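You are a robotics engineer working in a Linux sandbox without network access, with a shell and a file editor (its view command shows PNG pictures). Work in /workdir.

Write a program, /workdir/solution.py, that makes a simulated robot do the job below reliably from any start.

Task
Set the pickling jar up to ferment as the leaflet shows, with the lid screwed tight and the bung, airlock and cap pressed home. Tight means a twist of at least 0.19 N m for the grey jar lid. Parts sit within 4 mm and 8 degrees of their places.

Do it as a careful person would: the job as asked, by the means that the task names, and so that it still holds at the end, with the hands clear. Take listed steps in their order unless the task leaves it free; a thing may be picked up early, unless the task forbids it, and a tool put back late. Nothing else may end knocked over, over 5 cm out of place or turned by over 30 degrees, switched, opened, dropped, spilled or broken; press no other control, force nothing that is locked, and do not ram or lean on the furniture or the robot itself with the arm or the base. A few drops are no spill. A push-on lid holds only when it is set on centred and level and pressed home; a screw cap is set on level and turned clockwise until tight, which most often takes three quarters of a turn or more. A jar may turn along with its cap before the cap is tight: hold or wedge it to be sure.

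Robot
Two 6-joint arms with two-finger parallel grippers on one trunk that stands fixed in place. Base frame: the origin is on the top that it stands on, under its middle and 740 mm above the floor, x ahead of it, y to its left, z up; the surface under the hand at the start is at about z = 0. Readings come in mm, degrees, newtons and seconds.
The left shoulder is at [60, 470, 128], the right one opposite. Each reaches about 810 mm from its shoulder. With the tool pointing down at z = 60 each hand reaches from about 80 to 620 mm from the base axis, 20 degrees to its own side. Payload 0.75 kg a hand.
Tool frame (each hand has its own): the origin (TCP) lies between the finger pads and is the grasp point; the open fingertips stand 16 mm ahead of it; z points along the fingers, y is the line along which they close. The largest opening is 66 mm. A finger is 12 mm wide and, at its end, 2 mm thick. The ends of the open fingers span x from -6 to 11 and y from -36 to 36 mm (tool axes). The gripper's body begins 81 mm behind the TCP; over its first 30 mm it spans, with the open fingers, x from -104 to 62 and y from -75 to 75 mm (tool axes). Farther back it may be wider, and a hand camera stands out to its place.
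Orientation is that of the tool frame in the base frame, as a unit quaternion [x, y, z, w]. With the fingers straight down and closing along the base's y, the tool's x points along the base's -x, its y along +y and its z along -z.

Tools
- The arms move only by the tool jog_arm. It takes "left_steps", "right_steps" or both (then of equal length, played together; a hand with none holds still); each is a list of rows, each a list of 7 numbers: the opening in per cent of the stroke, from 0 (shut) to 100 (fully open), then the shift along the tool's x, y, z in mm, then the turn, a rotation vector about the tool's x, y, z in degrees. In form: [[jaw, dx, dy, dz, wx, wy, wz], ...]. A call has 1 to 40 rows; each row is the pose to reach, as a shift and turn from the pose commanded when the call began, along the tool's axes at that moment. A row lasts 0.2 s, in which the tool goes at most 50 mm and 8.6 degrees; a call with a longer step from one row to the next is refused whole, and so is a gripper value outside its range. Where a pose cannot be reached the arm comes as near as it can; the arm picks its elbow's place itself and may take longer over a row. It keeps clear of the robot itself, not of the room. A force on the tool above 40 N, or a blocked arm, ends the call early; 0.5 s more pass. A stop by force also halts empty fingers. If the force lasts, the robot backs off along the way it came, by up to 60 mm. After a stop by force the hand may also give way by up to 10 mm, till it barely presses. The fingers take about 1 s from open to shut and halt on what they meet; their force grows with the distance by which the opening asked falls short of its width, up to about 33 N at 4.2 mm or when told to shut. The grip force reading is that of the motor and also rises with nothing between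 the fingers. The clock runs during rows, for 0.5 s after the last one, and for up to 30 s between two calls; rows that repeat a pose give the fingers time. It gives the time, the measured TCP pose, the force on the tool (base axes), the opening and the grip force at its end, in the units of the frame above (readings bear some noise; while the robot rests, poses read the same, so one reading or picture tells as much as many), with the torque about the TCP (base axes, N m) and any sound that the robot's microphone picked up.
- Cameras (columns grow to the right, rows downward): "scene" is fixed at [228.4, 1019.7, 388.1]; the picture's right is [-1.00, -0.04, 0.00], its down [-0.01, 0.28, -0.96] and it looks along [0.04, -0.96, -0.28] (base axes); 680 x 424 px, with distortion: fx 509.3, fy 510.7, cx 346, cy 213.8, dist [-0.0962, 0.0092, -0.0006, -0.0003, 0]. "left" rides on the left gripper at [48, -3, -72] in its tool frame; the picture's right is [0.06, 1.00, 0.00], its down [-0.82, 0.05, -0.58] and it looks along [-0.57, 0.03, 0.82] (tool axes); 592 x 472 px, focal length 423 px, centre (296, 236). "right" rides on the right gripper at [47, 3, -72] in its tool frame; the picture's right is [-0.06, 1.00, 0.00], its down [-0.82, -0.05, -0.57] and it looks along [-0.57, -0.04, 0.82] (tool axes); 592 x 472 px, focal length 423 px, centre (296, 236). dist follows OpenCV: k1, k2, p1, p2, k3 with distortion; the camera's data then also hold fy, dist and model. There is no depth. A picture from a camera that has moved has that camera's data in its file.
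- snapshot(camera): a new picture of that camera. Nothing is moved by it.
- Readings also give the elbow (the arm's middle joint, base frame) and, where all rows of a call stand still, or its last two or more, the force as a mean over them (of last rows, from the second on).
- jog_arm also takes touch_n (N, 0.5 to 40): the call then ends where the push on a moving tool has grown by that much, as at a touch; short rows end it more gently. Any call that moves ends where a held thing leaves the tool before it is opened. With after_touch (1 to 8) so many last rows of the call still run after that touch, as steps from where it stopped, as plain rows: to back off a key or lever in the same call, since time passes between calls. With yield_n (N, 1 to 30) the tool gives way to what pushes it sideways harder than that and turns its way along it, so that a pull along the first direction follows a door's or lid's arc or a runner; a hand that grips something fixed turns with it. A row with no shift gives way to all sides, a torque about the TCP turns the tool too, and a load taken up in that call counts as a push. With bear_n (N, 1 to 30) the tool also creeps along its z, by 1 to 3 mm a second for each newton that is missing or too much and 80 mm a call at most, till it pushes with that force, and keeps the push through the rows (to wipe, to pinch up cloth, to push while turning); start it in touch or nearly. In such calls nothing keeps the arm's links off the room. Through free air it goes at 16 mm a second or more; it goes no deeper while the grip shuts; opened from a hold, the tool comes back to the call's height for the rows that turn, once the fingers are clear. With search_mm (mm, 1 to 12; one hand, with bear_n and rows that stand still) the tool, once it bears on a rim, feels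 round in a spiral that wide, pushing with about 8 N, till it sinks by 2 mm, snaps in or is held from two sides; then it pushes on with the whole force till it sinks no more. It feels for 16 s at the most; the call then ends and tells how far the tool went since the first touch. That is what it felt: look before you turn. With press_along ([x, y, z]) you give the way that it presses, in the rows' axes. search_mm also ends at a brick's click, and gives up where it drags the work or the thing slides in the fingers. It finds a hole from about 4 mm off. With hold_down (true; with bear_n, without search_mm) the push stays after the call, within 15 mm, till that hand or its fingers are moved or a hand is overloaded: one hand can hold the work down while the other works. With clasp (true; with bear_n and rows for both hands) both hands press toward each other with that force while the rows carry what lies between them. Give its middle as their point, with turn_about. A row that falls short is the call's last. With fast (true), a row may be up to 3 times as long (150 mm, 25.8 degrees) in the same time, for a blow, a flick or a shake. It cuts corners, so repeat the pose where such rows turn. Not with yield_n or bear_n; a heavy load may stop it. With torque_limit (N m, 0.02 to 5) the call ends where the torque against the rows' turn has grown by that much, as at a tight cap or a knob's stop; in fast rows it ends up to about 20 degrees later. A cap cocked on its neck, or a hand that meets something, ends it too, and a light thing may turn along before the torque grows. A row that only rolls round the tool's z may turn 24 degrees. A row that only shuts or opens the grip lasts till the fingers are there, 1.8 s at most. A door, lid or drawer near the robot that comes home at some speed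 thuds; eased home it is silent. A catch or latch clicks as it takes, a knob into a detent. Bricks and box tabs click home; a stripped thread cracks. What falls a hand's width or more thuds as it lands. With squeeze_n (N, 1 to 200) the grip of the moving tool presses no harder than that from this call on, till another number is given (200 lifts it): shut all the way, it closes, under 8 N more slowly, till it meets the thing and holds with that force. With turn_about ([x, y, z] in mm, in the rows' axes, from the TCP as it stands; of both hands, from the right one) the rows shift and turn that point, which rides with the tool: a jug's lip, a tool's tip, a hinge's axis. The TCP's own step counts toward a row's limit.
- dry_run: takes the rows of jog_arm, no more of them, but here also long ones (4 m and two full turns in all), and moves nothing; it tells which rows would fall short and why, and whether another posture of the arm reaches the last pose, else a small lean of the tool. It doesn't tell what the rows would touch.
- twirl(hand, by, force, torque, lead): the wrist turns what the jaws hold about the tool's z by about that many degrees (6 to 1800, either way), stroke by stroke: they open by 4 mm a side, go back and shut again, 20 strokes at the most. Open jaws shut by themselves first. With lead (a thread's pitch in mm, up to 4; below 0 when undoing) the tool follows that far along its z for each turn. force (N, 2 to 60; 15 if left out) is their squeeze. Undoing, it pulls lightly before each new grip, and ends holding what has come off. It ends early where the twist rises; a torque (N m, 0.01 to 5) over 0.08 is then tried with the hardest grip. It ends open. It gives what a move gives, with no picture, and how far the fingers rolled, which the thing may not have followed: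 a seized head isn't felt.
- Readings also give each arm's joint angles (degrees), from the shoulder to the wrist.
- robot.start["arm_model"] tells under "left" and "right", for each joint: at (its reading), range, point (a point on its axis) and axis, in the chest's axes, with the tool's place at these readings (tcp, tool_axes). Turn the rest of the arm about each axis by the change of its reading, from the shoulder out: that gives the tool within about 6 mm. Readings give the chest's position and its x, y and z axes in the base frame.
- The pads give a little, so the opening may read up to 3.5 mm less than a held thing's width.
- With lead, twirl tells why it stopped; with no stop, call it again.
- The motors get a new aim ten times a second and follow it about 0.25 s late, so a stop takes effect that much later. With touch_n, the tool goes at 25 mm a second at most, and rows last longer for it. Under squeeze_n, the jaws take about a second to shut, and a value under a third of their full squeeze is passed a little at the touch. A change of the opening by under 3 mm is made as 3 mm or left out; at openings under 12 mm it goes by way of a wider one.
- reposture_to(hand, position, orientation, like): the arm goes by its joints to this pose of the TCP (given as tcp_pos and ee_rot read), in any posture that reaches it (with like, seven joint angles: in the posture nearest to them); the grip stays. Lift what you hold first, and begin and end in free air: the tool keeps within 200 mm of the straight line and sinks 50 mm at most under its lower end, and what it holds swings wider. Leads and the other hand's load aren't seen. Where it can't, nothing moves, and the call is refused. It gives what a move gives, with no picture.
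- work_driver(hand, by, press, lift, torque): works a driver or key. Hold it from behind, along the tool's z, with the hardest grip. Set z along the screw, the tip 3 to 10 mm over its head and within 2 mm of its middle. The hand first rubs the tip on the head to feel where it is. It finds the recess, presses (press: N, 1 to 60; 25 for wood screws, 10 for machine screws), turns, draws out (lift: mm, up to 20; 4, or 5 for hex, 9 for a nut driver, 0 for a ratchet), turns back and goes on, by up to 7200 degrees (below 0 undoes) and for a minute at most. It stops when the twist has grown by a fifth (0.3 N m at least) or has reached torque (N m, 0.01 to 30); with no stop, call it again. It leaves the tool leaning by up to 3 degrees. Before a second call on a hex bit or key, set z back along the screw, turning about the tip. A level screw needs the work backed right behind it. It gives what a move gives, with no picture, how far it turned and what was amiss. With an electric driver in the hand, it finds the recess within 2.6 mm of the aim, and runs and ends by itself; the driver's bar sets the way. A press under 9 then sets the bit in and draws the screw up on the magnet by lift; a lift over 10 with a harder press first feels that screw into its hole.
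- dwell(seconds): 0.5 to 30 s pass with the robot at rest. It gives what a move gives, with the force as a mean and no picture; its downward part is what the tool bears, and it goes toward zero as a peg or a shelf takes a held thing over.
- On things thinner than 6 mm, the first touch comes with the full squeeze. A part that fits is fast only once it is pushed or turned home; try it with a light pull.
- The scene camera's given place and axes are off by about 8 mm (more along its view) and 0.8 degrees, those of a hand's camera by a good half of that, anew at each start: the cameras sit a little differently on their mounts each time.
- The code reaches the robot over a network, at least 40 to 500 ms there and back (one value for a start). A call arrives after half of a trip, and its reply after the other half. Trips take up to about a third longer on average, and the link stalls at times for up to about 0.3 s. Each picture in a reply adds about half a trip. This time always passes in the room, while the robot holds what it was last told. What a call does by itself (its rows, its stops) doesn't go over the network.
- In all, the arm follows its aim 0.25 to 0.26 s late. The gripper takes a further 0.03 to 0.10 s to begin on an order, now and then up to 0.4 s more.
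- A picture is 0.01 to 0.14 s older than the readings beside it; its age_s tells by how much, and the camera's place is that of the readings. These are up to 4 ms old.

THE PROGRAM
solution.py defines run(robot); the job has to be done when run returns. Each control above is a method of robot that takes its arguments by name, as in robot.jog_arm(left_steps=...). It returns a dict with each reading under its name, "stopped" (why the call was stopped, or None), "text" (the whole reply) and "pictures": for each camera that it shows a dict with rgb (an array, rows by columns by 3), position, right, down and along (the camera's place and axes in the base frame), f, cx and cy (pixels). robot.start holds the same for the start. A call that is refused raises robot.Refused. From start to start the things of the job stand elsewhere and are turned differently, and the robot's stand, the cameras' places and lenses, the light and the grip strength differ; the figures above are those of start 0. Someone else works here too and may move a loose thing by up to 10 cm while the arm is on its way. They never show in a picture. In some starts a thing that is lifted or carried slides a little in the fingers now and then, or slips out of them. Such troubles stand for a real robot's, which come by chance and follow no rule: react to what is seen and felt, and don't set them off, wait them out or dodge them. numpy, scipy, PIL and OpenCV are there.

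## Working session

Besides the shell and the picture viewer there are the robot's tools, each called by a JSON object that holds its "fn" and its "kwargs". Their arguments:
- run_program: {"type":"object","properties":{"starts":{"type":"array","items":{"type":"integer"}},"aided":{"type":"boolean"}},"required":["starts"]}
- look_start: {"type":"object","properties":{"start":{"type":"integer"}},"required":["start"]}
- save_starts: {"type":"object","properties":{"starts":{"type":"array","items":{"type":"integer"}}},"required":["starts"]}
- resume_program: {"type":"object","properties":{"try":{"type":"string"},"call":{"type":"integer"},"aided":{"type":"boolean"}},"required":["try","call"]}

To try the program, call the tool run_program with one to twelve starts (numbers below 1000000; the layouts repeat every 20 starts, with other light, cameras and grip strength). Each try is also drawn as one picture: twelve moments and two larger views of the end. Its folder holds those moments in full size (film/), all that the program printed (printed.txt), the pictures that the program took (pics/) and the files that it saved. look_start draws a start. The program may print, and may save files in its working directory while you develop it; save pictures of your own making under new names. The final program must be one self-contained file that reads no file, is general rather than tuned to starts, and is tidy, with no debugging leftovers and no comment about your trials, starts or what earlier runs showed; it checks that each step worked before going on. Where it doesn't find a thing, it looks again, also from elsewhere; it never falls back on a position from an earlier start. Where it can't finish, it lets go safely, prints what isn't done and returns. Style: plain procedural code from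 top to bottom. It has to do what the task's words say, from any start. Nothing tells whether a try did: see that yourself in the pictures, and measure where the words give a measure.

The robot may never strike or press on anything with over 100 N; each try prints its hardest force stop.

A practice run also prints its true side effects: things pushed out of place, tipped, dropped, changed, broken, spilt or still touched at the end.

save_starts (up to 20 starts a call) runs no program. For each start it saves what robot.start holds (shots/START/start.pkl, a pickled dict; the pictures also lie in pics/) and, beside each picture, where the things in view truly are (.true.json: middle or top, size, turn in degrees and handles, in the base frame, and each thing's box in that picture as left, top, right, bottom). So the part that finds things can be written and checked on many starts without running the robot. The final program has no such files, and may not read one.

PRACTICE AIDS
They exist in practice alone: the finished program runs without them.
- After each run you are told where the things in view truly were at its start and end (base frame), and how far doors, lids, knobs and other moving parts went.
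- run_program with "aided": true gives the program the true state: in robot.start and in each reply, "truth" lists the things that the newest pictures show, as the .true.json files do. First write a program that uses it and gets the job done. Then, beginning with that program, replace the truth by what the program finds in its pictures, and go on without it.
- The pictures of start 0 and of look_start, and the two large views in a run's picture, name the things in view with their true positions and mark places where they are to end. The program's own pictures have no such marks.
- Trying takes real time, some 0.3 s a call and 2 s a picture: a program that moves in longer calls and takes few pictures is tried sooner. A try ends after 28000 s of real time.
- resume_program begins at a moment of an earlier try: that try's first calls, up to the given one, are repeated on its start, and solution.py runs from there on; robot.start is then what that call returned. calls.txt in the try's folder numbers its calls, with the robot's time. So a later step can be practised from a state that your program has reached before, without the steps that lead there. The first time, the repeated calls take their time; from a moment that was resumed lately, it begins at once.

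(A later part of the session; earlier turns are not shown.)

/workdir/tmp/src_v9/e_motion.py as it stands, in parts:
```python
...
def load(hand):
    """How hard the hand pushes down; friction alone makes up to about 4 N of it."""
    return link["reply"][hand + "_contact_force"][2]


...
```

View /workdir/runs/029_start275/film.png

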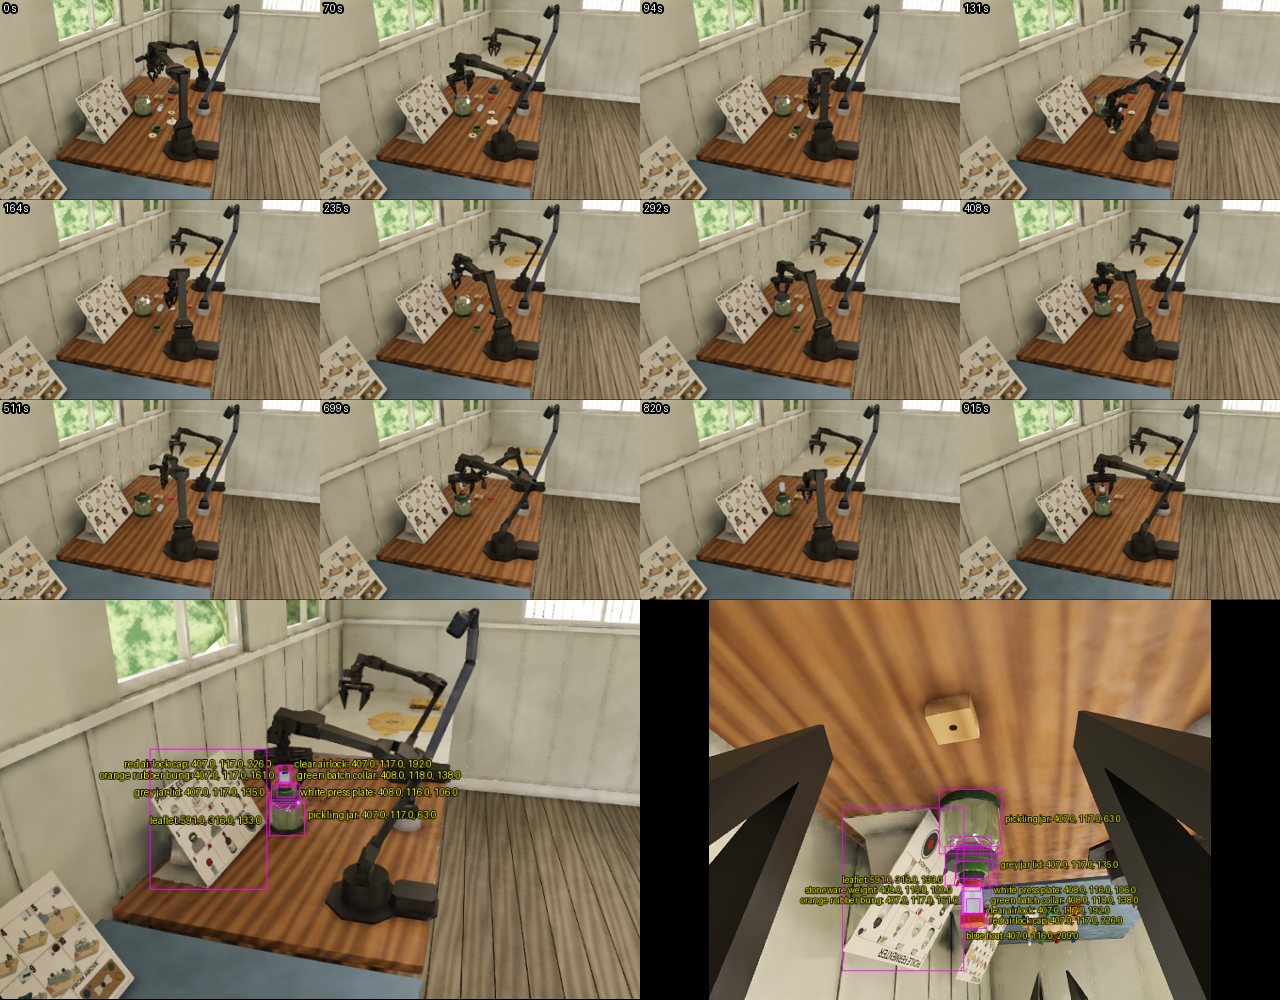

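```bash
cd /workdir && ls runs/029_start275/pics | head -12; cat runs/029_start275/pics/$(ls runs/029_start275/pics | grep json | sed -n 20p) | head -c 600; echo
cat > dev/weights_sheet.py <<'E'
import glob,json,os,cv2,numpy as np
jars={268:(330,169),269:(299,46),270:(101,-219),271:(158,-81),272:(276,-5),273:(149,34),274:(296,101),275:(407,117),276:(324,18),277:(329,100)}
tiles=[]
for s,(x,y) in jars.items():
    fs=sorted([f for f in glob.glob(f'/workdir/runs/029_start{s}/pics/*.png') if 'scene' not in f],key=lambda f:int(os.path.basename(f).split('_')[0]))
    visits=[];inside=False
    for f in fs:
        j=f[:-4]+'.json'
        if not os.path.exists(j): continue
        c=json.load(open(j));p=np.array(c['position'],float)
        near=np.hypot(p[0]-x,p[1]-y)<125 and p[2]<330
        if near and not inside: visits.append([])
        if near: visits[-1].append((f,c))
        inside=near
    visits=[v for v in visits if len(v)>=3]
    print(s,[(os.path.basename(v[0][0])[:5],len(v)) for v in visits])
    for v in visits[1:3]:
        f,c=v[-1];im=cv2.imread(f);d=np.array([x,y,115.])-c['position']
        u,w=(int(c[k]+c['f']*(d@c[a])/(d@c['along'])) for k,a in (('cx','right'),('cy','down')))
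        im=np.pad(im,((200,200),(200,200),(0,0)))[w+40:w+360,u+40:u+360].copy()
        cv2.putText(im,f'{s} '+os.path.basename(f)[:-4],(5,20),0,.6,(0,255,255),2);tiles.append(im)
cv2.imwrite('/workdir/tmp/show.png',np.vstack([np.hstack(tiles[i:i+4]) for i in range(0,20,4)]))
E
python3 dev/weights_sheet.py
```

```text
000_left.json
000_left.png
000_right.json
000_right.png
000_scene.json
000_scene.png
006_left.json
006_left.png
007_right.json
007_right.png
010_left.json
010_left.png
{"position": [273.5, -495.4, 347.6], "right": [-0.969, 0.2473, -0.001], "down": [0.1139, 0.4499, 0.8858], "along": [0.2195, 0.8581, -0.4641], "f": 423.1, "cx": 296.0, "cy": 236.0, "age_s": 0.033}
268 [('069_l', 3), ('093_l', 3), ('138_l', 4), ('211_l', 3), ('255_l', 4)]
269 [('065_l', 3), ('081_l', 3), ('103_l', 3), ('155_l', 4), ('226_l', 5), ('251_l', 4)]
270 [('093_r', 3), ('135_r', 5), ('183_r', 4), ('254_r', 3), ('277_r', 8)]
271 [('070_l', 3), ('097_l', 5), ('140_r', 4), ('213_r', 6), ('269_r', 4)]
272 [('104_l', 3), ('129_l', 4), ('178_r', 4), ('257_l', 3), ('284_r', 4)]
273 [('080_l', 3), ('102_l', 3), ('154_l', 4), ('224_l', 3), ('248_r', 4)]
274 [('076_l', 3), ('098_l', 3), ('144_l', 6), ('215_l', 3), ('236_l', 4)]Traceback (most recent call last):
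  File "/workdir/dev/weights_sheet.py", line 21, in <module>
    cv2.putText(im,f'{s} '+os.path.basename(f)[:-4],(5,20),0,.6,(0,255,255),2);tiles.append(im)
    ~~~~~~~~~~~^^^^^^^^^^^^^^^^^^^^^^^^^^^^^^^^^^^^^^^^^^^^^^^^^^^^^^^^^^^^^^^
cv2.error: OpenCV(4.12.0) :-1: error: (-5:Bad argument) in function 'putText'
> Overload resolution failed:
>  - Layout of the output array img is incompatible with cv::Mat
>  - Expected Ptr<cv::UMat> for argument 'img'
```

```bash
cd /workdir && cat > dev/weights_sheet.py <<'E'
import glob,json,os,cv2,numpy as np
jars={268:(330,169),269:(299,46),270:(101,-219),271:(158,-81),272:(276,-5),273:(149,34),274:(296,101),275:(407,117),276:(324,18),277:(329,100)}
rows=[]
for s,(x,y) in jars.items():
    fs=sorted([f for f in glob.glob(f'/workdir/runs/029_start{s}/pics/*.png') if 'scene' not in f],key=lambda f:int(os.path.basename(f).split('_')[0]))
    tiles=[]
    for f in fs:
        n=int(os.path.basename(f).split('_')[0]);j=f[:-4]+'.json'
        if not os.path.exists(j) or not 60<n<190: continue
        c=json.load(open(j));d=np.array([x,y,115.])-c['position'];z=d@c['along']
        if not 60<z<270: continue
        u,w=(c[k]+c['f']*(d@c[a])/z for k,a in (('cx','right'),('cy','down')))
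        if not(60<u<530 and 30<w<440): continue
        im=cv2.getRectSubPix(cv2.imread(f),(int(110*423/z),)*2,(u,w))
        im=cv2.resize(im,(128,128),interpolation=cv2.INTER_AREA)
        cv2.putText(im,f'{s}:{n}',(2,12),0,.42,(0,255,255),1);tiles.append(im)
    tiles=(tiles[2:]+[np.zeros((128,128,3),np.uint8)]*12)[:12]
    rows.append(np.hstack(tiles))
cv2.imwrite('/workdir/tmp/show.png',np.vstack(rows))
E
python3 dev/weights_sheet.py
```

```text
(no output)
```

View /workdir/tmp/show.png

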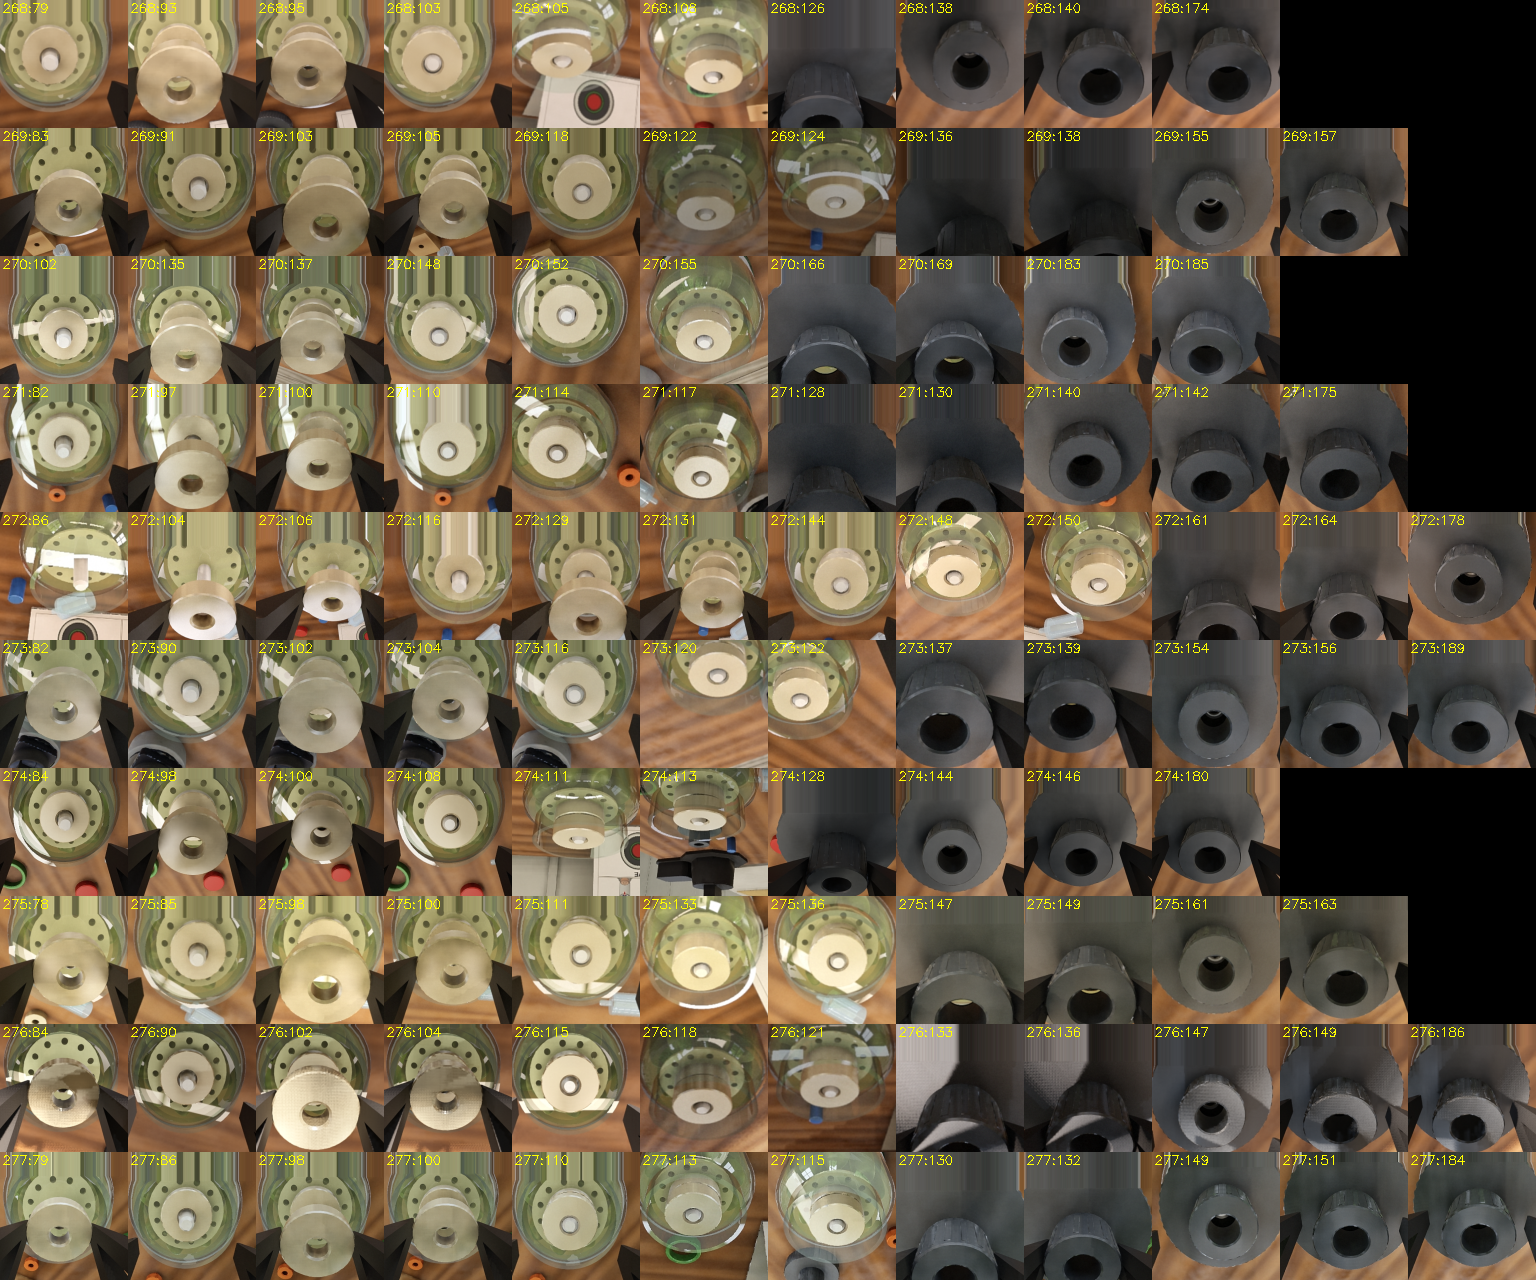

